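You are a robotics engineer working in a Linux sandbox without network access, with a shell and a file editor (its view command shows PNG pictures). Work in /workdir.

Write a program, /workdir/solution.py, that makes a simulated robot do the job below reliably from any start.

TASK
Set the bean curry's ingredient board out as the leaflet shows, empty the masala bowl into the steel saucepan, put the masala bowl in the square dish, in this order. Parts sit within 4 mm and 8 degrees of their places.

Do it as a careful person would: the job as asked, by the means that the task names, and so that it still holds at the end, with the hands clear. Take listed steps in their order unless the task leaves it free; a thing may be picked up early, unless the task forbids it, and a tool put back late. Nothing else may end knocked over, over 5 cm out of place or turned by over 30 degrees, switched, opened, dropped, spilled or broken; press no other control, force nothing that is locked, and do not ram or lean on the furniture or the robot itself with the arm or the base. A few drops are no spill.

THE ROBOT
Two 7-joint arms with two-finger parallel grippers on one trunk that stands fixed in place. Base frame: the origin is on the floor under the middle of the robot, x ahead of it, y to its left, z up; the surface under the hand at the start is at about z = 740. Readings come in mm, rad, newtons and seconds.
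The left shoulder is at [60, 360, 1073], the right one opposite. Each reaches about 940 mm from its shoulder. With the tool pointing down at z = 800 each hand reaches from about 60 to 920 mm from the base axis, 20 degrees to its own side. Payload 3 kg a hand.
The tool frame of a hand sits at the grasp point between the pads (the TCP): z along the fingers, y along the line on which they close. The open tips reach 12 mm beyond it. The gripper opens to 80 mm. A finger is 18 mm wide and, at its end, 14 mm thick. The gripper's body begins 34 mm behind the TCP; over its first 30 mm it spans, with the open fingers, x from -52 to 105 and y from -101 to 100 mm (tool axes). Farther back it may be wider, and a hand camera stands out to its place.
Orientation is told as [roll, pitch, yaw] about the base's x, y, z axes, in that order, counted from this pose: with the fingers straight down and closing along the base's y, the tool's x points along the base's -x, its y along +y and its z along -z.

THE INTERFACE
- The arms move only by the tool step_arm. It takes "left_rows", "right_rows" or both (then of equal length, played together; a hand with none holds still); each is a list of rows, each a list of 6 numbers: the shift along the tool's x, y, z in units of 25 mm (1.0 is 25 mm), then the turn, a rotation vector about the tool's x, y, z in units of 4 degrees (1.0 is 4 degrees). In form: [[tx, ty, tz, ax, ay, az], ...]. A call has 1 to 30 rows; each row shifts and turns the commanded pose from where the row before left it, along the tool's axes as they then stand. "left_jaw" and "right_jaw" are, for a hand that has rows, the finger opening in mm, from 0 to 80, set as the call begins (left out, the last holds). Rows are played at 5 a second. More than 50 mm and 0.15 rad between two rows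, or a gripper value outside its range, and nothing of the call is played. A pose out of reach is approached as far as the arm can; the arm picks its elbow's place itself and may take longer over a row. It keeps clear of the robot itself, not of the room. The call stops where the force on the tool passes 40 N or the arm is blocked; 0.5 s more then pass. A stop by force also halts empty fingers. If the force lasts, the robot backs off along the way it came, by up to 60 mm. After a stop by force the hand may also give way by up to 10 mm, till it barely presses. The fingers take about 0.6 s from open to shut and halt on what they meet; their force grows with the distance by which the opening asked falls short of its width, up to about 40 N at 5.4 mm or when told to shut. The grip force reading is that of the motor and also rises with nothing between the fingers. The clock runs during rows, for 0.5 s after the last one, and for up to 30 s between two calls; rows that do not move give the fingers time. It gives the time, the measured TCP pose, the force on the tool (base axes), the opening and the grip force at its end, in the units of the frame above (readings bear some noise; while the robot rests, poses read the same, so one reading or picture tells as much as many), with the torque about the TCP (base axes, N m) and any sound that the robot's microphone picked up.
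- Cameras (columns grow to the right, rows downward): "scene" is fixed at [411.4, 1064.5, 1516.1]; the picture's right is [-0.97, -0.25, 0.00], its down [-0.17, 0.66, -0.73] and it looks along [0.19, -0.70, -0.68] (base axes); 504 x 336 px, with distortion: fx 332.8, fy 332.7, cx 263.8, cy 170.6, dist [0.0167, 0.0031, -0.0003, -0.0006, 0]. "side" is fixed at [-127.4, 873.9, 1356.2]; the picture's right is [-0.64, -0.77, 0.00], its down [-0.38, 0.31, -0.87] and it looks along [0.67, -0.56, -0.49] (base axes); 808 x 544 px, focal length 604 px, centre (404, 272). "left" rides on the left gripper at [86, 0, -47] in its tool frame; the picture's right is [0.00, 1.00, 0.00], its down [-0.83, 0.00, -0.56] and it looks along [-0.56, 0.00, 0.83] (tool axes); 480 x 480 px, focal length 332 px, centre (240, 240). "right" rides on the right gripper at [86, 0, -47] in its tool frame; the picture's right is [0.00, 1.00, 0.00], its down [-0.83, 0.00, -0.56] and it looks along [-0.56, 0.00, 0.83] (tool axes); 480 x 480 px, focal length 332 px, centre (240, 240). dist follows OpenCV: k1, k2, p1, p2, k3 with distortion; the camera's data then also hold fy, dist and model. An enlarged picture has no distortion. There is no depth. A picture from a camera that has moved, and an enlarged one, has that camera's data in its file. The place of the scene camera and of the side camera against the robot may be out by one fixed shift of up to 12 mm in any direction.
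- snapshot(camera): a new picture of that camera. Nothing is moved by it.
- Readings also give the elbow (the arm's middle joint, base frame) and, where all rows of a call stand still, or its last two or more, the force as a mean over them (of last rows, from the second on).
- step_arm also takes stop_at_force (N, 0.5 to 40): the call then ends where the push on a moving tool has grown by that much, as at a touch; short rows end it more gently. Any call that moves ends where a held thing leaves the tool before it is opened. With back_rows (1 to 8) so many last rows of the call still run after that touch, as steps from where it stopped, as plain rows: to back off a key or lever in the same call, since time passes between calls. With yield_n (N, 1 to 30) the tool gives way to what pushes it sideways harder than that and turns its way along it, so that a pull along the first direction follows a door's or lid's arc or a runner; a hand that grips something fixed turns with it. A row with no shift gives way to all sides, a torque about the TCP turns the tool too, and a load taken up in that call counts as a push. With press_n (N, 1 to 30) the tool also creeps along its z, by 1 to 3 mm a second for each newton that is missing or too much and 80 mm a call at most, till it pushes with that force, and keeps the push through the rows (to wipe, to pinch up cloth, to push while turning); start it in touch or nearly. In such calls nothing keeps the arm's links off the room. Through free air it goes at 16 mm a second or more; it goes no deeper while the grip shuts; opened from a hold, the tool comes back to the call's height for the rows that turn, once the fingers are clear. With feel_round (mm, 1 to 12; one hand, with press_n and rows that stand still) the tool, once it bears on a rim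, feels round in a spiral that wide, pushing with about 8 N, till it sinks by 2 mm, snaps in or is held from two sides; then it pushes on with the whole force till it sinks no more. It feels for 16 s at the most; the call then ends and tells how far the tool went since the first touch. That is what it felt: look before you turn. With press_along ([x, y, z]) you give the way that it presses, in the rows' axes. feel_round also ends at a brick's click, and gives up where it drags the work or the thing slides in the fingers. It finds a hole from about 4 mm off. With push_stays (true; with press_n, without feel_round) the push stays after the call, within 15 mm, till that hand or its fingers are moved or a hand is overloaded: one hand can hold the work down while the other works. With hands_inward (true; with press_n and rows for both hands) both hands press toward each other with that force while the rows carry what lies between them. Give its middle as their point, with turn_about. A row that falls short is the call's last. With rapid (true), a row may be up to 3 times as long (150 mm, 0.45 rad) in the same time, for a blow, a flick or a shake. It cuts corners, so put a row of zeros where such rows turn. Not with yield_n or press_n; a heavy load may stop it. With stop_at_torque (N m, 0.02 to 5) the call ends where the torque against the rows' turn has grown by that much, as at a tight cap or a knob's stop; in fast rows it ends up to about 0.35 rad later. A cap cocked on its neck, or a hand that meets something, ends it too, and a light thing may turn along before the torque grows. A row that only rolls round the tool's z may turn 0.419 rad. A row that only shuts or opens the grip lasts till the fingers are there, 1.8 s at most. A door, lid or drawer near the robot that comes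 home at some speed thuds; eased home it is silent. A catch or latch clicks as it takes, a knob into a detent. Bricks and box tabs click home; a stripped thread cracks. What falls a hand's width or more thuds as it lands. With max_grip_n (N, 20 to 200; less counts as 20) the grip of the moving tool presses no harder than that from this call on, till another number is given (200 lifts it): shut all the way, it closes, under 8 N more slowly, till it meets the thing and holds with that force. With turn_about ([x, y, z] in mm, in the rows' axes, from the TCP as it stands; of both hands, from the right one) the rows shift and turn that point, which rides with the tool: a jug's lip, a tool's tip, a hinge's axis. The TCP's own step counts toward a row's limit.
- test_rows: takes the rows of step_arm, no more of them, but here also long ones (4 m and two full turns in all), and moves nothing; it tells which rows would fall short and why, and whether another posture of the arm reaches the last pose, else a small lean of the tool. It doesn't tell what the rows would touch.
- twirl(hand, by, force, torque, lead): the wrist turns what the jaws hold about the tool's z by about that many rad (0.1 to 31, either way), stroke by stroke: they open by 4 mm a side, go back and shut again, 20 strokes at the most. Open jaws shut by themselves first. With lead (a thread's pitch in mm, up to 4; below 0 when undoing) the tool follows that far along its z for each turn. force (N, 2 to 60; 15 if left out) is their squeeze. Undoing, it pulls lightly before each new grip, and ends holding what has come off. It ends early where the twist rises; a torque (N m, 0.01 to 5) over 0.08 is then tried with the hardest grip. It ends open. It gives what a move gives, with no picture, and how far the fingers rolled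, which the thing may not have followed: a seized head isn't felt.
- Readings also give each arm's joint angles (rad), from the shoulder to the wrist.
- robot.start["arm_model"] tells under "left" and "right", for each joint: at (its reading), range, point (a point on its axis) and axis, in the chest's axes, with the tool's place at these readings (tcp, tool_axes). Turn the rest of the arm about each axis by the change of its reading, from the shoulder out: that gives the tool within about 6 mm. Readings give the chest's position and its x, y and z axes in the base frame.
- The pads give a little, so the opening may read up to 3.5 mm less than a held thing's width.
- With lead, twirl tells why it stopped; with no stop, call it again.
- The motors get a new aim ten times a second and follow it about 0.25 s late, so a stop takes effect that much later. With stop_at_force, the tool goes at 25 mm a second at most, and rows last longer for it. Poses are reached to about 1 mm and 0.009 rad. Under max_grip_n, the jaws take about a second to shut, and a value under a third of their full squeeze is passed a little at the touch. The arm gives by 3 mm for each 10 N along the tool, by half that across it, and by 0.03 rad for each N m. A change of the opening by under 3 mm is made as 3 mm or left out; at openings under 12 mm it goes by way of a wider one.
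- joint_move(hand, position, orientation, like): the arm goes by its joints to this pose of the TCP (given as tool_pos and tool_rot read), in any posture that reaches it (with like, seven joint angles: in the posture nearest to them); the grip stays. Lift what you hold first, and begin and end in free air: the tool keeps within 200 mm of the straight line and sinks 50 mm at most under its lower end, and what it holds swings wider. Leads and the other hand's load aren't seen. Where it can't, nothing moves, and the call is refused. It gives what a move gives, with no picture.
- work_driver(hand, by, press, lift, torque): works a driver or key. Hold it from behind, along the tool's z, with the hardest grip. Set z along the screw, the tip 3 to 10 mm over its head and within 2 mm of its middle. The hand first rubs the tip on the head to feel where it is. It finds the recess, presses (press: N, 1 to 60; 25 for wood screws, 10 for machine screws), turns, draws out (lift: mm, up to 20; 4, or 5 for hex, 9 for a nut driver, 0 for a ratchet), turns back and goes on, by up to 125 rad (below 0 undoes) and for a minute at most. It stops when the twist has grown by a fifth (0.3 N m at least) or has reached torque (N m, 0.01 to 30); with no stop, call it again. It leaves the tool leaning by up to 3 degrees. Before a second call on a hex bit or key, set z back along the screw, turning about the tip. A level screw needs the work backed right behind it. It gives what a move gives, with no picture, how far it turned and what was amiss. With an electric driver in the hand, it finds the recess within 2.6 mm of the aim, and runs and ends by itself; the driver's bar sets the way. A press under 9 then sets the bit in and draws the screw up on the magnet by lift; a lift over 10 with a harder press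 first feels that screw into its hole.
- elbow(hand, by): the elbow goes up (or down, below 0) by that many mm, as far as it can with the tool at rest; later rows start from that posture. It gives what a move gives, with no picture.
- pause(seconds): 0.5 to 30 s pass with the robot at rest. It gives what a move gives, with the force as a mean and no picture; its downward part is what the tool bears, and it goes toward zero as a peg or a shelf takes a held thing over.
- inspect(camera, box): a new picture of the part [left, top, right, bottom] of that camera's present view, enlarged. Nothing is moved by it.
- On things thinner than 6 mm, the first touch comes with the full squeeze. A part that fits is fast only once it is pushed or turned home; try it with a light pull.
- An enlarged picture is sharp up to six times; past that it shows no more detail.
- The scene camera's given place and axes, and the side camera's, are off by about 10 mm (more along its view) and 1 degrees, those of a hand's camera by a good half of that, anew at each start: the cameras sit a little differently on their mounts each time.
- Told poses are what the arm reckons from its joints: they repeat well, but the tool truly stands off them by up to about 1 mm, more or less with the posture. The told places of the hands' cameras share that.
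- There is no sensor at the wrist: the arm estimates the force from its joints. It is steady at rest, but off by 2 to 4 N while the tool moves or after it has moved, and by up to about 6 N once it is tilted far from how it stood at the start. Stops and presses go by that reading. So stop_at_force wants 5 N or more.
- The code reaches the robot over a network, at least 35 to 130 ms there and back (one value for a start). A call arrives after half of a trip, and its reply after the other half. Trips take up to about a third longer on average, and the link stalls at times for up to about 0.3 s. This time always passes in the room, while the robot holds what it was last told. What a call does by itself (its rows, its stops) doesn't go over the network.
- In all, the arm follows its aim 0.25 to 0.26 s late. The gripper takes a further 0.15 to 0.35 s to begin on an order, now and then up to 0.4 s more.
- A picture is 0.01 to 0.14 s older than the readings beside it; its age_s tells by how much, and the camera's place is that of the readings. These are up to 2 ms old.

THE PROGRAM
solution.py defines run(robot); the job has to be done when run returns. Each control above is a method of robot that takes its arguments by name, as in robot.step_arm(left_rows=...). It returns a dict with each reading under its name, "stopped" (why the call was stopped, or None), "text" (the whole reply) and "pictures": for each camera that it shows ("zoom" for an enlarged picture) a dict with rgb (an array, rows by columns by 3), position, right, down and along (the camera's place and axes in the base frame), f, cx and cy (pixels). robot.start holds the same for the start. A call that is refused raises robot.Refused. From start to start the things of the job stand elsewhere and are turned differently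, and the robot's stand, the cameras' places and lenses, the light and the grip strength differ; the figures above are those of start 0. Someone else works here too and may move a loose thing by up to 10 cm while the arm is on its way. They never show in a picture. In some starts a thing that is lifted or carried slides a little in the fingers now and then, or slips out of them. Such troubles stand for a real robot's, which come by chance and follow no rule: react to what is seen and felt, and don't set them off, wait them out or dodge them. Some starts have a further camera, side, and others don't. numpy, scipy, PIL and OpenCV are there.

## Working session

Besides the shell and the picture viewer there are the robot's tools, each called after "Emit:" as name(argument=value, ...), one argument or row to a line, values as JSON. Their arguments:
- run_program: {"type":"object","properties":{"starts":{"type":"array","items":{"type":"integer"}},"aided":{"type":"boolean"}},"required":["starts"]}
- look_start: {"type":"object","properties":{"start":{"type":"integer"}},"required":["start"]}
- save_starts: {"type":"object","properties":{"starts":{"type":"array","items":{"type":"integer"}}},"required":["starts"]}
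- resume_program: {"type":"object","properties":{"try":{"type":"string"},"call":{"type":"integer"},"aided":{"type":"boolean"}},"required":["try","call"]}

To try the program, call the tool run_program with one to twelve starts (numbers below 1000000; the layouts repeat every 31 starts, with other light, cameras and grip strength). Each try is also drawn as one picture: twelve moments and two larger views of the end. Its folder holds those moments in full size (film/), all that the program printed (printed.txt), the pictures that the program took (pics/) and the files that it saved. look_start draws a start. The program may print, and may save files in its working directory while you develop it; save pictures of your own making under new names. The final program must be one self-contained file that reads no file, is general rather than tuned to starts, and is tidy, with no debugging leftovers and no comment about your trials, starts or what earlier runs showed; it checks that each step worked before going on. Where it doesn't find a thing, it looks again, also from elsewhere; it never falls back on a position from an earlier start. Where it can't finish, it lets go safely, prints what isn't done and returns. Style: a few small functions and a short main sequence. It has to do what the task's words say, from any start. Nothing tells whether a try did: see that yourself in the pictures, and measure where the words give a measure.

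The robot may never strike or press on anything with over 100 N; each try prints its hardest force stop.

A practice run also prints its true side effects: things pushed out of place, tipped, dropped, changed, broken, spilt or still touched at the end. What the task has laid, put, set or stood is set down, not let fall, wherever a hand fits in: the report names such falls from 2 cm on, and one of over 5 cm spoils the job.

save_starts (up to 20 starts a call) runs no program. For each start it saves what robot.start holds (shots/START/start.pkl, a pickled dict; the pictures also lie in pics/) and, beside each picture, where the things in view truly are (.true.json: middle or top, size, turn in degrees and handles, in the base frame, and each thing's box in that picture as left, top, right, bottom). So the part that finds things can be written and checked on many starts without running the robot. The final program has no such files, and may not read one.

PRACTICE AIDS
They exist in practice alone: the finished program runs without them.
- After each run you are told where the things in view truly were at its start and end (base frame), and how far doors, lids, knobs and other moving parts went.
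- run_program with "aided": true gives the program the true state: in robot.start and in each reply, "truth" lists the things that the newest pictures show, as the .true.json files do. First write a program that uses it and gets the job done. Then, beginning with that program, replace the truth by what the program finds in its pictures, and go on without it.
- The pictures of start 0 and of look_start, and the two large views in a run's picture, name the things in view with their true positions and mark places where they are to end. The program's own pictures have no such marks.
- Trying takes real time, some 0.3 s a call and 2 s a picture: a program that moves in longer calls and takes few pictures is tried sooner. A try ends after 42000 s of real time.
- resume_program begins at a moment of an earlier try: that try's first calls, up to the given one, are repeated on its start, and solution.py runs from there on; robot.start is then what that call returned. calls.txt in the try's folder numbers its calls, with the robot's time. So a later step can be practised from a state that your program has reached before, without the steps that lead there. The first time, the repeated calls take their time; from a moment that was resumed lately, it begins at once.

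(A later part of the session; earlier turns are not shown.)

Emit:
run_program(
  starts=[0,11],
  aided=true,
)

```text
start 0: the program ran to its end; ended at 332 s after 234 calls; force stops 0; side effects: none; picture: runs/008_start0/film.png
truly, at the start (base frame, mm): ingredient board middle [568.0, 249.0, 749.0], turned -94.0 degrees; curry spoon middle [417.0, 578.0, 747.0], turned 94.0 degrees; oil cruet middle [758.0, 377.0, 797.0], turned -7.0 degrees; pepper grinder middle [775.0, 276.0, 795.0], turned -3.0 degrees; salt cellar middle [790.0, 546.0, 776.0], turned -102.0 degrees; tomato jug middle [797.0, 142.0, 778.0], turned -179.0 degrees; chickpea pot middle [508.0, 506.0, 765.0], turned -135.0 degrees; butter bean pot middle [542.0, 609.0, 765.0], turned -118.0 degrees; baked bean pot middle [648.0, 618.0, 765.0], turned -63.0 degrees; chilli dish middle [757.0, 471.0, 755.0], turned 178.0 degrees; masala bowl middle [654.0, -31.0, 757.0], turned 20.0 degrees; steel saucepan middle [733.0, -226.0, 795.0], turned -19.0 degrees; saucer top [477.0, -164.0, 744.0], turned -99.0 degrees
truly, at the end (base frame, mm): ingredient board middle [568.0, 249.0, 749.0], turned -94.0 degrees; curry spoon middle [482.0, 254.0, 758.0], turned -94.0 degrees; oil cruet middle [660.0, 372.0, 808.0], turned -93.0 degrees; pepper grinder middle [656.0, 290.0, 806.0], turned -94.0 degrees; salt cellar middle [650.0, 212.0, 787.0], turned -63.0 degrees; tomato jug middle [642.0, 115.0, 789.0], turned -94.0 degrees; chickpea pot middle [573.0, 378.0, 776.0], turned -54.0 degrees; butter bean pot middle [567.0, 291.0, 776.0], turned -4.0 degrees; baked bean pot middle [561.0, 206.0, 776.0], turned -4.0 degrees; chilli dish middle [555.0, 120.0, 766.0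], turned -5.0 degrees; masala bowl middle [654.0, -31.0, 757.0], turned 20.0 degrees; steel saucepan middle [733.0, -226.0, 795.0], turned -19.0 degrees; saucer top [477.0, -164.0, 744.0], turned -99.0 degrees; square dish middle [477.0, -164.0, 746.0], turned -99.0 degrees
 as the tool got F [0.4, -0.6, 1.8] open 57.2 t 241.5 []
 down 0.7 [572.9 377.5 790.7 -53.9  -0.2] [0.4, -0.6, 1.8] ([573.0, 378.0, 776.0], -54.0, 0, [751.0, 801.0])
 after ([573.0, 378.0, 776.0], -54.0, 0, [751.0, 801.0])
chilli left 2.0 [ 757.  471.  764. -142.    0.] [555.  120.6 774.   36.    0. ] goal [555.  120.6 750.  -94. ]
 shut [ 757.1  471.   763.1 -142.2   -0.3] 54.4 40.1 ([757.0, 470.0, 755.0], 177.0, 0, [740.0, 771.0])
 lift [ 757.3  470.6  804.1 -142.2   -0.3] 54.4 [1.2, -0.3, -0.7] ([757.0, 470.0, 796.0], 177.0, 0, [781.0, 812.0])
 hover [556.  119.5 793.5  36.2  -0.1] 54.4 ([556.0, 120.0, 786.0], -4.0, 0, [770.0, 801.0])
go left [555.  119.7 771.   36.    0. ] err [ 0.1 -0.1  2.8 -0.3 -0.1] stopped in row 8 (left hand): the force on the tool changed by as much as was asked; the commanded pose now lies on the row's line, as far along as the tool got F [1.4, -0.8, 1.5] open 54.4 t 271.4 []
 down -0.2 [555.1 119.6 773.8  35.7  -0.1] [1.4, -0.8, 1.5] ([555.0, 120.0, 766.0], -5.0, 0, [751.0, 781.0])
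 after ([555.0, 120.0, 766.0], -5.0, 0, [751.0, 781.0])
baked left 4.5 [648. 618. 780. -63.   0.] [561.  206.4 790.   -4.    0. ] goal [561.  206.4 750.  -94. ]
 shut [647.9 617.5 779.7 -63.2   0.2] 57.2 40.2 ([648.0, 617.0, 766.0], -63.0, 0, [741.0, 791.0])
 lift [648.4 618.8 820.3 -62.7   0.1] 57.2 [1.0, 0.6, -2.1] ([649.0, 618.0, 806.0], -63.0, 0, [781.0, 832.0])
 hover [561.3 204.8 808.8  -4.2  -0.1] 57.2 ([562.0, 205.0, 795.0], -4.0, 0, [769.0, 820.0])
go left [560.8 205.5 787.   -4.    0. ] err [-0.1  0.1  3.2  0.3  0. ] stopped in row 8 (left hand): the force on the tool changed by as much as was asked; the commanded pose now lies on the row's line, as far along as the tool got F [0.7, 0.0, 1.4] open 57.2 t 298.9 []
 down 0.2 [560.7 205.6 790.2  -3.7   0. ] [0.7, 0.0, 1.4] ([561.0, 206.0, 776.0], -4.0, 1, [751.0, 802.0])
 after ([561.0, 206.0, 776.0], -4.0, 0, [751.0, 801.0])
spoon left 16.5 [415.6 598.  754.5  94.    0. ] [480.8 235.  771.5 -94.    0. ] goal [482.2 255.  750.  -94. ]
 shut [415.4 598.2 754.5  94.   -0.3] 11.2 40.0 ([417.0, 578.0, 747.0], 94.0, 0, [740.0, 754.0])
 lift [415.4 597.5 794.   94.    0.1] 11.2 [1.7, 0.5, 0.8] ([417.0, 577.0, 787.0], 94.0, 0, [779.0, 794.0])
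 hover [480.5 233.9 791.5 -94.1   0.1] 11.2 ([482.0, 254.0, 784.0], -94.0, 0, [776.0, 792.0])
 down -0.1 [481.  233.7 771.4 -94.1   0.1] [0.1, -0.1, 1.6] ([482.0, 254.0, 764.0], -94.0, 0, [756.0, 772.0])
 after ([482.0, 254.0, 758.0], -94.0, 0, [751.0, 765.0])

start 11: the program ran to its end; ended at 345 s after 235 calls; force stops 0; side effects: none; picture: runs/008_start11/film.png
truly, at the start (base frame, mm): ingredient board middle [599.0, 19.0, 749.0], turned -92.0 degrees; curry spoon middle [626.0, 238.0, 747.0], turned 0.0 degrees; oil cruet middle [800.0, 250.0, 797.0], turned 111.0 degrees; pepper grinder middle [690.0, 512.0, 795.0], turned -146.0 degrees; salt cellar middle [817.0, 395.0, 776.0], turned -149.0 degrees; tomato jug middle [826.0, -80.0, 778.0], turned 11.0 degrees; chickpea pot middle [617.0, 409.0, 765.0], turned 165.0 degrees; butter bean pot middle [509.0, 355.0, 765.0], turned -49.0 degrees; baked bean pot middle [555.0, 535.0, 765.0], turned 148.0 degrees; chilli dish middle [634.0, 318.0, 755.0], turned -121.0 degrees; masala bowl middle [492.0, -252.0, 757.0], turned -154.0 degrees; steel saucepan middle [787.0, -347.0, 792.0], turned -89.0 degrees; saucer top [523.0, -368.0, 744.0], turned -97.0 degrees; square dish middle [523.0, -368.0, 746.0], turned -97.0 degrees; cork mat middle [686.0, -297.0, 744.0], turned -91.0 degrees
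truly, at the end (base frame, mm): ingredient board middle [599.0, 19.0, 749.0], turned -92.0 degrees; curry spoon middle [512.0, 24.0, 758.0], turned -92.0 degrees; oil cruet middle [688.0, 145.0, 808.0], turned 59.0 degrees; pepper grinder middle [684.0, 62.0, 806.0], turned -102.0 degrees; salt cellar middle [872.0, 403.0, 759.0], turned -77.0 degrees; tomato jug middle [678.0, -114.0, 789.0], turned -93.0 degrees; chickpea pot middle [600.0, 148.0, 776.0], turned -102.0 degrees; butter bean pot middle [596.0, 63.0, 776.0], turned -2.0 degrees; baked bean pot middle [593.0, -23.0, 776.0], turned -172.0 degrees; chilli dish middle [589.0, -110.0, 766.0], turned -41.0 degrees; masala bowl middle [492.0, -252.0, 757.0], turned -154.0 degrees; steel saucepan middle [787.0, -347.0, 792.0], turned -89.0 degrees; saucer top [523.0, -368.0, 744.0], turned -97.0 degrees; square dish middle [523.0, -368.0, 746.0], turned -97.0 degrees

 down 1.4 [600.5 148.3 791.4 -52.1  -0.1] [0.3, -1.5, 0.9] ([600.0, 148.0, 776.0], -102.0, 0, [751.0, 802.0])
 after ([600.0, 148.0, 776.0], -102.0, 0, [751.0, 801.0])
chilli left 2.0 [ 634.  318.  764. -121.    0.] [ 590.5 -109.8  774.   -42.     0. ] goal [ 590.5 -109.8  750.   -92. ]
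 shut [ 634.4  317.8  763.9 -121.1    0. ] 55.8 39.9 ([634.0, 318.0, 755.0], -121.0, 0, [740.0, 770.0])
 lift [ 633.9  318.2  804.1 -121.1    0. ] 55.8 [-1.1, -1.7, 0.9] ([634.0, 318.0, 795.0], -121.0, 0, [780.0, 811.0])
 hover [ 588.3 -109.8  794.2  -42.2   -0.3] 55.8 ([588.0, -110.0, 785.0], -42.0, 0, [770.0, 801.0])
go left [ 588.2 -109.1  771.   -42.     0. ] err [ 0.5 -0.3  5.7  0.3  0.1] stopped in row 8 (left hand): the force on the tool changed by as much as was asked; the commanded pose now lies on the row's line, as far along as the tool got F [2.9, -3.8, -0.6] open 55.8 t 285.9 []
 down 2.7 [ 588.7 -109.4  776.7  -41.7    0.1] [2.9, -3.8, -0.6] ([588.0, -109.0, 768.0], -41.0, 0, [753.0, 783.0])
 after ([589.0, -110.0, 766.0], -41.0, 0, [751.0, 781.0])
baked left 0.0 [ 555.  535.  780. -132.    0.] [593.5 -23.8 790.  -92.    0. ] goal [593.5 -23.8 750.  -92. ]
 shut [ 555.2  535.   780.3 -132.1   -0. ] 56.4 40.2 ([555.0, 535.0, 765.0], 148.0, 0, [740.0, 790.0])
 lift [ 554.9  534.7  819.8 -131.6   -0. ] 56.4 [-1.1, -0.6, 0.1] ([555.0, 535.0, 805.0], 148.0, 0, [780.0, 830.0])
 hover [590.8 -23.1 808.5 -92.4   0.1] 56.4 ([591.0, -23.0, 793.0], -173.0, 0, [768.0, 819.0])
go left [592.2 -23.2 787.  -92.    0. ] err [ 0.6  0.1  4.4  0.1 -0.1] stopped in row 8 (left hand): the force on the tool changed by as much as was asked; the commanded pose now lies on the row's line, as far along as the tool got F [0.4, -1.4, 2.7] open 56.4 t 314.4 []
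 down 1.4 [592.8 -23.1 791.4 -91.9  -0.1] [0.4, -1.4, 2.7] ([593.0, -23.0, 776.0], -172.0, 0, [751.0, 801.0])
 after ([593.0, -23.0, 776.0], -172.0, 0, [751.0, 801.0])
spoon left 39.5 [536.  238.  754.5   0.    0. ] [516.2 111.9 771.5 -92.    0. ] goal [513.1  22.  750.  -92. ]
 shut [536.2 237.4 754.3  -0.   -0.2] 12.7 39.9 ([626.0, 237.0, 747.0], 0.0, 0, [740.0, 754.0])
 lift [536.  238.3 794.8   0.    0.2] 12.7 [-0.6, -1.3, 0.6] ([626.0, 238.0, 787.0], 0.0, 0, [779.0, 795.0])
 hover [515.7 113.5 791.3 -92.2  -0.1] 12.5 ([512.0, 24.0, 781.0], -92.0, 3, [770.0, 792.0])
 down 0.4 [515.7 113.6 771.9 -92.1  -0.1] [-0.1, -1.4, 0.4] ([512.0, 24.0, 762.0], -92.0, 3, [750.0, 773.0])
 after ([512.0, 24.0, 758.0], -92.0, 0, [751.0, 765.0])
```

```bash
cd /workdir; cut -c1-260 runs/008_start0/printed.txt
```

```text
left [567.7 248.2 740.2 -93.9] [-0.6 -4.6  0.1 -0.3  0.1  0.1] 0.9795814190913732
right [568.3 248.6 736.9 -93.8] [-1.6 -5.2  6.6  0.4 -0.3  0.6] 0.8892988929889298
pepper left 0.0 [775. 276. 829.  -3.   0.] [655.1 290.  839.  -94.    0. ] goal [655.1 290.  750.  -94. ]
 shut [775.4 276.3 830.3  -3.1   0.2] 38.0 39.9 ([775.0, 276.0, 796.0], -3.0, 0, [740.0, 851.0])
 lift [774.3 276.4 868.1  -3.1  -0.1] 38.0 [0.7, -0.3, -2.0] ([774.0, 276.0, 833.0], -3.0, 1, [778.0, 889.0])
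 hover [654.6 287.9 858.8 -93.6   0.1] 38.0 ([655.0, 288.0, 824.0], -94.0, 0, [768.0, 880.0])
go left [654.7 289.4 836.  -94.    0. ] err [ 0.4  0.5  5.3 -0.1  0.3] stopped in row 8 (left hand): the force on the tool changed by as much as was asked; the commanded pose now lies on the row's line, as far along as the tool got F [1.4, -0.4, 1.1] open 38.0
 down 2.3 [655.1 289.9 841.3 -94.1   0.3] [1.4, -0.4, 1.1] ([655.0, 290.0, 807.0], -94.0, 1, [751.0, 863.0])
 after ([656.0, 290.0, 806.0], -94.0, 0, [751.0, 862.0])
oil left 0.0 [758. 377. 847.  -7.   0.] [660.8 371.8 857.  -94.    0. ] goal [660.8 371.8 750.  -94. ]
 shut [757.8 376.9 846.8  -7.2  -0.3] 20.4 40.2 ([758.0, 377.0, 797.0], -7.0, 1, [740.0, 855.0])
 lift [758.6 375.7 887.9  -7.2   0.1] 20.4 [1.8, 0.2, -1.0] ([758.0, 376.0, 838.0], -7.0, 0, [781.0, 895.0])
 hover [660.1 371.6 876.6 -93.9   0.2] 20.4 ([660.0, 372.0, 827.0], -93.0, 0, [770.0, 884.0])
go left [660.3 371.2 854.  -94.    0. ] err [-0.4  0.6  3.6  0.1  0.1] stopped in row 8 (left hand): the force on the tool changed by as much as was asked; the commanded pose now lies on the row's line, as far along as the tool got F [1.0, -0.8, 1.8] open 20.4
 down 0.6 [659.9 371.8 857.6 -93.9   0.1] [1.0, -0.8, 1.8] ([660.0, 372.0, 808.0], -93.0, 0, [751.0, 865.0])
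 after ([660.0, 372.0, 808.0], -93.0, 0, [751.0, 865.0])
jug left 5.0 [ 806.   142.2  802.  -169.    20. ] [643.5 124.4 812.  -84.   20. ] goal [643.5 124.4 750.  -94. ]
 shut [ 806.8  142.2  802.8 -168.9   20.1] 54.4 40.1 ([797.0, 142.0, 778.0], -179.0, 0, [740.0, 815.0])
 lift [ 805.7  142.2  841.4 -168.8   19.7] 54.4 [2.2, -0.1, -1.4] ([796.0, 142.0, 816.0], -179.0, 1, [778.0, 854.0])
 hover [643.  123.6 831.4 -84.   19.8] 54.4 ([642.0, 114.0, 806.0], -94.0, 0, [768.0, 844.0])
go left [643.5 123.8 809.  -84.   20. ] err [ 0.2  0.3  5.   0.1 -0.2] stopped in row 8 (left hand): the force on the tool changed by as much as was asked; the commanded pose now lies on the row's line, as far along as the tool got F [2.7, -1.7, 0.9] open 54.4
 down 2.0 [643.7 124.1 814.  -83.9  19.8] [2.7, -1.7, 0.9] ([642.0, 115.0, 789.0], -94.0, 1, [751.0, 827.0])
 after ([642.0, 115.0, 789.0], -94.0, 0, [751.0, 826.0])
salt left 2.5 [790. 546. 797.  -2. -10.] [649.6 212.2 807.   36.  -10. ] goal [649.6 212.2 750.  -94. ]
 shut [789.8 546.8 797.2  -2.3  -9.7] 35.2 39.8 ([790.0, 546.0, 776.0], -102.0, 1, [740.0, 812.0])
 lift [790.1 545.1 836.6  -1.8 -10.1] 35.2 [2.0, -0.6, -1.4] ([791.0, 545.0, 816.0], -101.0, 1, [779.0, 852.0])
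 hover [649.1 212.1 828.1  35.6  -9.7] 35.2 ([649.0, 213.0, 807.0], -64.0, 1, [771.0, 843.0])
go left [649.5 211.6 804.   36.  -10. ] err [ 0.3 -0.2  4.4  0.2 -0.1] stopped in row 9 (left hand): the force on the tool changed by as much as was asked; the commanded pose now lies on the row's line, as far along as the tool got F [-0.8, -1.4, 0.8] open 35.
 down 1.4 [649.8 211.4 808.4  36.2 -10.1] [-0.8, -1.4, 0.8] ([650.0, 212.0, 787.0], -63.0, 1, [751.0, 823.0])
 after ([650.0, 212.0, 787.0], -63.0, 0, [751.0, 823.0])
butter left 0.0 [ 542.  609.  780. -118.    0.] [567.  292.2 790.   -4.    0. ] goal [567.  292.2 750.  -94. ]
 shut [ 541.8  608.9  780.6 -118.1   -0.4] 57.2 39.9 ([542.0, 609.0, 765.0], -119.0, 0, [740.0, 790.0])
 lift [ 542.3  609.2  819.6 -118.    -0. ] 57.2 [1.8, -0.7, -2.1] ([542.0, 609.0, 804.0], -118.0, 0, [779.0, 830.0])
 hover [566.9 291.4 810.   -4.3  -0.2] 57.2 ([567.0, 291.0, 795.0], -5.0, 0, [769.0, 820.0])
go left [566.7 291.3 787.   -4.    0. ] err [ 0.6 -0.1  4.7  0.2 -0. ] stopped in row 8 (left hand): the force on the tool changed by as much as was asked; the commanded pose now lies on the row's line, as far along as the tool got F [1.6, 0.0, 1.4] open 57.2 
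 down 1.7 [567.3 291.2 791.7  -3.8  -0. ] [1.6, 0.0, 1.4] ([567.0, 291.0, 776.0], -4.0, 0, [751.0, 802.0])
 after ([567.0, 291.0, 776.0], -4.0, 0, [751.0, 801.0])
chickpeas left 0.0 [ 508.  506.  780. -135.    0.] [573. 378. 790. -54.   0.] goal [573. 378. 750. -94.]
 shut [ 507.1  506.8  779.9 -135.1   -0.1] 57.2 40.2 ([507.0, 507.0, 765.0], -135.0, 0, [740.0, 790.0])
 lift [ 508.1  505.4  820.2 -135.1    0.1] 57.2 [0.5, 0.1, -1.6] ([508.0, 505.0, 805.0], -135.0, 0, [780.0, 831.0])
 hover [573.  377.7 810.  -54.2  -0.3] 57.2 ([573.0, 378.0, 795.0], -54.0, 0, [770.0, 821.0])
go left [572.5 377.1 787.  -54.    0. ] err [ 0.4  0.4  3.7  0.1 -0.2] stopped in row 8 (left hand): the force on the tool changed by as much as was asked; the commanded pose now lies on the row's line, as far along as the tool got F [0.4, -0.6, 1.8] open 57.2
 down 0.7 [572.9 377.5 790.7 -53.9  -0.2] [0.4, -0.6, 1.8] ([573.0, 378.0, 776.0], -54.0, 0, [751.0, 801.0])
 after ([573.0, 378.0, 776.0], -54.0, 0, [751.0, 801.0])
chilli left 2.0 [ 757.  471.  764. -142.    0.] [555.  120.6 774.   36.    0. ] goal [555.  120.6 750.  -94. ]
 shut [ 757.1  471.   763.1 -142.2   -0.3] 54.4 40.1 ([757.0, 470.0, 755.0], 177.0, 0, [740.0, 771.0])
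 lift [ 757.3  470.6  804.1 -142.2   -0.3] 54.4 [1.2, -0.3, -0.7] ([757.0, 470.0, 796.0], 177.0, 0, [781.0, 812.0])
 hover [556.  119.5 793.5  36.2  -0.1] 54.4 ([556.0, 120.0, 786.0], -4.0, 0, [770.0, 801.0])
go left [555.  119.7 771.   36.    0. ] err [ 0.1 -0.1  2.8 -0.3 -0.1] stopped in row 8 (left hand): the force on the tool changed by as much as was asked; the commanded pose now lies on the row's line, as far along as the tool got F [1.4, -0.8, 1.5] open 54.4
 down -0.2 [555.1 119.6 773.8  35.7  -0.1] [1.4, -0.8, 1.5] ([555.0, 120.0, 766.0], -5.0, 0, [751.0, 781.0])
 after ([555.0, 120.0, 766.0], -5.0, 0, [751.0, 781.0])
baked left 4.5 [648. 618. 780. -63.   0.] [561.  206.4 790.   -4.    0. ] goal [561.  206.4 750.  -94. ]
 shut [647.9 617.5 779.7 -63.2   0.2] 57.2 40.2 ([648.0, 617.0, 766.0], -63.0, 0, [741.0, 791.0])
 lift [648.4 618.8 820.3 -62.7   0.1] 57.2 [1.0, 0.6, -2.1] ([649.0, 618.0, 806.0], -63.0, 0, [781.0, 832.0])
 hover [561.3 204.8 808.8  -4.2  -0.1] 57.2 ([562.0, 205.0, 795.0], -4.0, 0, [769.0, 820.0])
go left [560.8 205.5 787.   -4.    0. ] err [-0.1  0.1  3.2  0.3  0. ] stopped in row 8 (left hand): the force on the tool changed by as much as was asked; the commanded pose now lies on the row's line, as far along as the tool got F [0.7, 0.0, 1.4] open 57.2 
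 down 0.2 [560.7 205.6 790.2  -3.7   0. ] [0.7, 0.0, 1.4] ([561.0, 206.0, 776.0], -4.0, 1, [751.0, 802.0])
 after ([561.0, 206.0, 776.0], -4.0, 0, [751.0, 801.0])
spoon left 16.5 [415.6 598.  754.5  94.    0. ] [480.8 235.  771.5 -94.    0. ] goal [482.2 255.  750.  -94. ]
 shut [415.4 598.2 754.5  94.   -0.3] 11.2 40.0 ([417.0, 578.0, 747.0], 94.0, 0, [740.0, 754.0])
 lift [415.4 597.5 794.   94.    0.1] 11.2 [1.7, 0.5, 0.8] ([417.0, 577.0, 787.0], 94.0, 0, [779.0, 794.0])
 hover [480.5 233.9 791.5 -94.1   0.1] 11.2 ([482.0, 254.0, 784.0], -94.0, 0, [776.0, 792.0])
 down -0.1 [481.  233.7 771.4 -94.1   0.1] [0.1, -0.1, 1.6] ([482.0, 254.0, 764.0], -94.0, 0, [756.0, 772.0])
 after ([482.0, 254.0, 758.0], -94.0, 0, [751.0, 765.0])
```

```bash
cd /workdir; ls; wc -l *.py
```

```text
exp1.py
fix5_left.npy
leaflets.pkl
lib0.py
lib1.py
m_board.py
m_col.py
m_leaf.py
pics
plan0.py
runs
shots
solution.py
start0
t_cal.py
t_find.py
t_plan.py
util.py
v
vis0.py
vis1.py
   56 exp1.py
   46 lib0.py
   46 lib1.py
   40 m_board.py
   27 m_col.py
   12 m_leaf.py
   94 plan0.py
  319 solution.py
   17 t_cal.py
    9 t_find.py
   13 t_plan.py
   26 util.py
   26 vis0.py
  123 vis1.py
  854 total
```

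```bash
cd /workdir; cat plan0.py; cat util.py
```

```text
import numpy as np
from scipy.spatial.transform import Rotation as Rot
TABLE=740.
SHOULDER={'left':np.array([60.,360,1073]),'right':np.array([60.,-360,1073])}
WRIST_MID={'left':-45,'right':45}
SOLID={'oil':[(0,20,76),(0,15,86),(0,11,114)],'pepper':[(0,20.5,103),(0,6,111)],'salt':[(0,19.5,72)],
 'jug':[(0,28,75),(34,6,66),(43,6,66),(-26,6,75)],'chickpeas':[(0,29,50)],'butter':[(0,29,50)],'baked':[(0,29,50)],
 'chilli':[(0,28,30)],'bowl':[(0,29,35)],'spoon':[(x,7,14) for x in range(-113,70,14)]+[(85,21,14),(99,21,14)],
 'pan':[(0,84,112)]+[(x,15,125) for x in range(90,215,20)],'dish':[(0,60,12)]}
# height, width
GRIP={'oil':(107,21),'pepper':(89,39),'salt':(57,36),'jug':(62,55),'chickpeas':(40,57),'butter':(40,57),'baked':(40,57),'chilli':(24,56),'bowl':(25,56),'spoon':(14.5,13)}
POCKET={'pepper':(-47,84),'oil':(-129,84),'jug':(119,84),'salt':(31,84),'butter':(-43,-4),'chickpeas':(-129,-4),'chilli':(129,-4),'baked':(43,-4),'spoon':(0,-86)}
def turn_z(deg):
    c,s=np.cos(np.radians(deg)),np.sin(np.radians(deg))
    return np.array([[c,-s,0],[s,c,0],[0,0,1.]])
def tool_axes(poses):
    poses=np.asarray(poses,float)
    return Rot.from_euler('ZY',poses[...,3:5],degrees=True).as_matrix()*[-1,1,-1]
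def hand_points(opening):
    fingers=[(x,s*(opening/2+t),z) for s in(-1,1) for x in(-9,0,9) for t,z in((0,12),(14,12),(0,-6),(14,-6),(20,-15),(26,-24))]
    body=[(x,y,z) for y in np.linspace(-102,102,17) for x,z in((0,-34),(-19,-34),(19,-34),(-25,-62),(25,-62),(-30,-100),(30,-100))]
    mounts=[(x,y,z) for y in(-14,0,14) for x,z in((-52,-45),(-35,-45),(-52,-83),(94,-50),(108,-72),(72,-62),(50,-80))]
    wrist=[(r*np.cos(a),r*np.sin(a),z) for a in np.arange(0,6.2,.52) for r,z in((48,-110),(55,-160),(70,-210))]
    return np.array(fingers+body+mounts+wrist,float)
def gap(points,world):
    """Distance of points (..., 3) from everything in world."""
    x,y,z=np.moveaxis(points,-1,0)
    out=np.full(x.shape,1e3)
    for name,p in world.items():
        c,s=np.cos(np.radians(p[3])),np.sin(np.radians(p[3]))
        u,v,w=(x-p[0])*c+(y-p[1])*s,(y-p[1])*c-(x-p[0])*s,z-p[2]
        if name=='board': parts=[np.maximum(np.maximum(abs(u)-180,abs(v)-122),(w-18)*3)]
        elif name=='leaflet': parts=[np.maximum(np.maximum(abs(u)-215,w-268),w*0.57-v*0.82-4)]
        else: parts=[np.maximum(np.hypot(u-dx,v)-r,(w-top)*2) for dx,r,top in SOLID[name]]
        for d in parts: out=np.minimum(out,d)
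    return out
def clearance(poses,pts,world,floor=True):
    P=poses[:,None,:3]+pts@tool_axes(poses).transpose(0,2,1)
    g=gap(P,world)
    return g.min(1),(P[...,2]-TABLE)
def unwind(hand,poses):
    poses=np.array(poses,float); d=poses[...,:2]-SHOULDER[hand][:2]
    mid=np.degrees(np.arctan2(d[...,1],d[...,0]))+WRIST_MID[hand]
    poses[...,3]=mid+(poses[...,3]-mid+180)%360-180
    return poses
def strain(hand,poses):
    R=tool_axes(poses); z=R[:,:,2]
    d=poses[:,:3]-207*z-SHOULDER[hand]
    u=d-z*(d*z).sum(1)[:,None]; u/=np.linalg.norm(u,axis=1)[:,None]
    span=np.linalg.norm(d-88*u,axis=1)
    roll=np.degrees(np.arctan2(-(u*R[:,:,1]).sum(1),-(u*R[:,:,0]).sum(1)))
    roll=abs((roll-WRIST_MID[hand]+180)%360-180)
    cost=np.maximum(span-640,0)/8+np.maximum(320-span,0)/10+np.maximum(roll-110,0)/8
    return np.where((span>712)|(span<250)|(roll>152),np.inf,cost),span,roll
LEANS=np.array([0,-10,10,-20,20,-30,30,-40,40,-50,50])
def options(name,at,world,jawgap):
    rel=[(x,r) for x in range(-90,51,10) for r in(0,180)] if name=='spoon' else [(0,r) for r in range(0,360,10)]
    h,w=GRIP[name]; T=turn_z(at[3])
    poses=np.array([[*(at[:3]+T@[x,0,h]),at[3]+r,l] for l in LEANS for x,r in rel],float)
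    off=np.array([abs(x-20)/15*(name=='spoon') for l in LEANS for x,r in rel])
    poses[:,2]+=(12*np.cos(np.radians(poses[:,4]))+9*abs(np.sin(np.radians(poses[:,4])))-12)*(name in('spoon','chilli'))
    others={k:v for k,v in world.items() if k!=name}
    if name=='spoon' and at[2]>TABLE+5: poses[:,2]+=7
    pts=hand_points(w+2*jawgap)
    c,fl=clearance(poses,pts,others)
    c=np.minimum(c,fl[:,36:].min(1)-3)
    own,_=clearance(poses,hand_points(w+16),{name:at})
    cost=np.where((c<4)|(own<4),np.inf,np.maximum(16-c,0)**2/8)+abs(poses[:,4])/8+off
    out={}
    for hand in SHOULDER:
        P=unwind(hand,poses); s=np.maximum(strain(hand,P)[0],strain(hand,P+[0,0,130,0,0])[0])
        out[hand]=((cost+s).reshape(len(LEANS),-1),P.reshape(len(LEANS),-1,5),c.reshape(len(LEANS),-1))
    return out
def best(name,A,B):
    res=[]
    for hand in A:
        ca,pa,ga=A[hand]; cb,pb,gb=B[hand]
        for l in range(len(LEANS)):
            if name in('jug','spoon'): i=j=np.argmin(ca[l]+cb[l])
            else: i,j=np.argmin(ca[l]),np.argmin(cb[l])
            res.append((ca[l,i]+cb[l,j],hand,pa[l,i],pb[l,j],ga[l,i],gb[l,j]))
    return min(res,key=lambda r:r[0])
NAMES={'oil cruet':'oil','pepper grinder':'pepper','salt cellar':'salt','tomato jug':'jug','chickpea pot':'chickpeas','butter bean pot':'butter','baked bean pot':'baked','chilli dish':'chilli','masala bowl':'bowl','curry spoon':'spoon','steel saucepan':'pan','saucer':'dish','ingredient board':'board'}
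def world_from_truth(T):
    W={}
    for a in T:
        if a['name'] not in NAMES: continue
        n=NAMES[a['name']]; c=np.array(a.get('centre',a.get('top')),float)
        c[2]=a['foot_top_z'][0] if n not in('pan','dish') else TABLE
        c-=turn_z(a['yaw'])@[{'jug':9,'pan':65}.get(n,0),0,0]
        W[n]=np.r_[c,a['yaw']]
    return W
def place_of(name,board):
    return np.r_[board[:3]+turn_z(board[3])@[*POCKET[name],10],board[3]]
import pickle,cv2,numpy as np,json
def load(run,name='log.pkl'):
    import glob
    d=glob.glob(f'/workdir/runs/{int(run):03d}_*')[0]
    return pickle.load(open(d+'/'+name,'rb'))
def sheet(ims,cols,name,size=None):
    ims=[cv2.resize(i,size,interpolation=cv2.INTER_AREA) if size else i for i in ims]
    while len(ims)%cols: ims.append(ims[0]*0)
    cv2.imwrite('/workdir/v/'+name+'.png',np.vstack([np.hstack(ims[i:i+cols]) for i in range(0,len(ims),cols)])[:,:,::-1])
def proj(pic,P):
    d=np.atleast_2d(P)-pic['position']; z=d@pic['along']
    return np.c_[pic['cx']+pic['f']*(d@pic['right'])/z,pic['cy']+pic['f']*(d@pic['down'])/z]
def rect(pic,c,yaw,z,w,h,s):
    X,Y=np.meshgrid(np.arange(-w,w,s),np.arange(h,-h,-s))
    a=np.radians(yaw)
    P=np.c_[c[0]+X.ravel()*np.cos(a)-Y.ravel()*np.sin(a),c[1]+X.ravel()*np.sin(a)+Y.ravel()*np.cos(a),X.ravel()*0+z]
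    u=proj(pic,P).reshape(*X.shape,2).astype(np.float32)-0.5
    return cv2.remap(pic['rgb'],u[...,0],u[...,1],cv2.INTER_LINEAR)
def truth(s):
    seen={}
    for c in ['scene','side','left','right']:
        try:
            for a in json.load(open(f'/workdir/shots/{s}/pics/000_{c}.true.json'))['things']: seen[a['name']]=a
        except FileNotFoundError: pass
    return seen
def start(s): return pickle.load(open(f'/workdir/shots/{s}/start.pkl','rb'))
```

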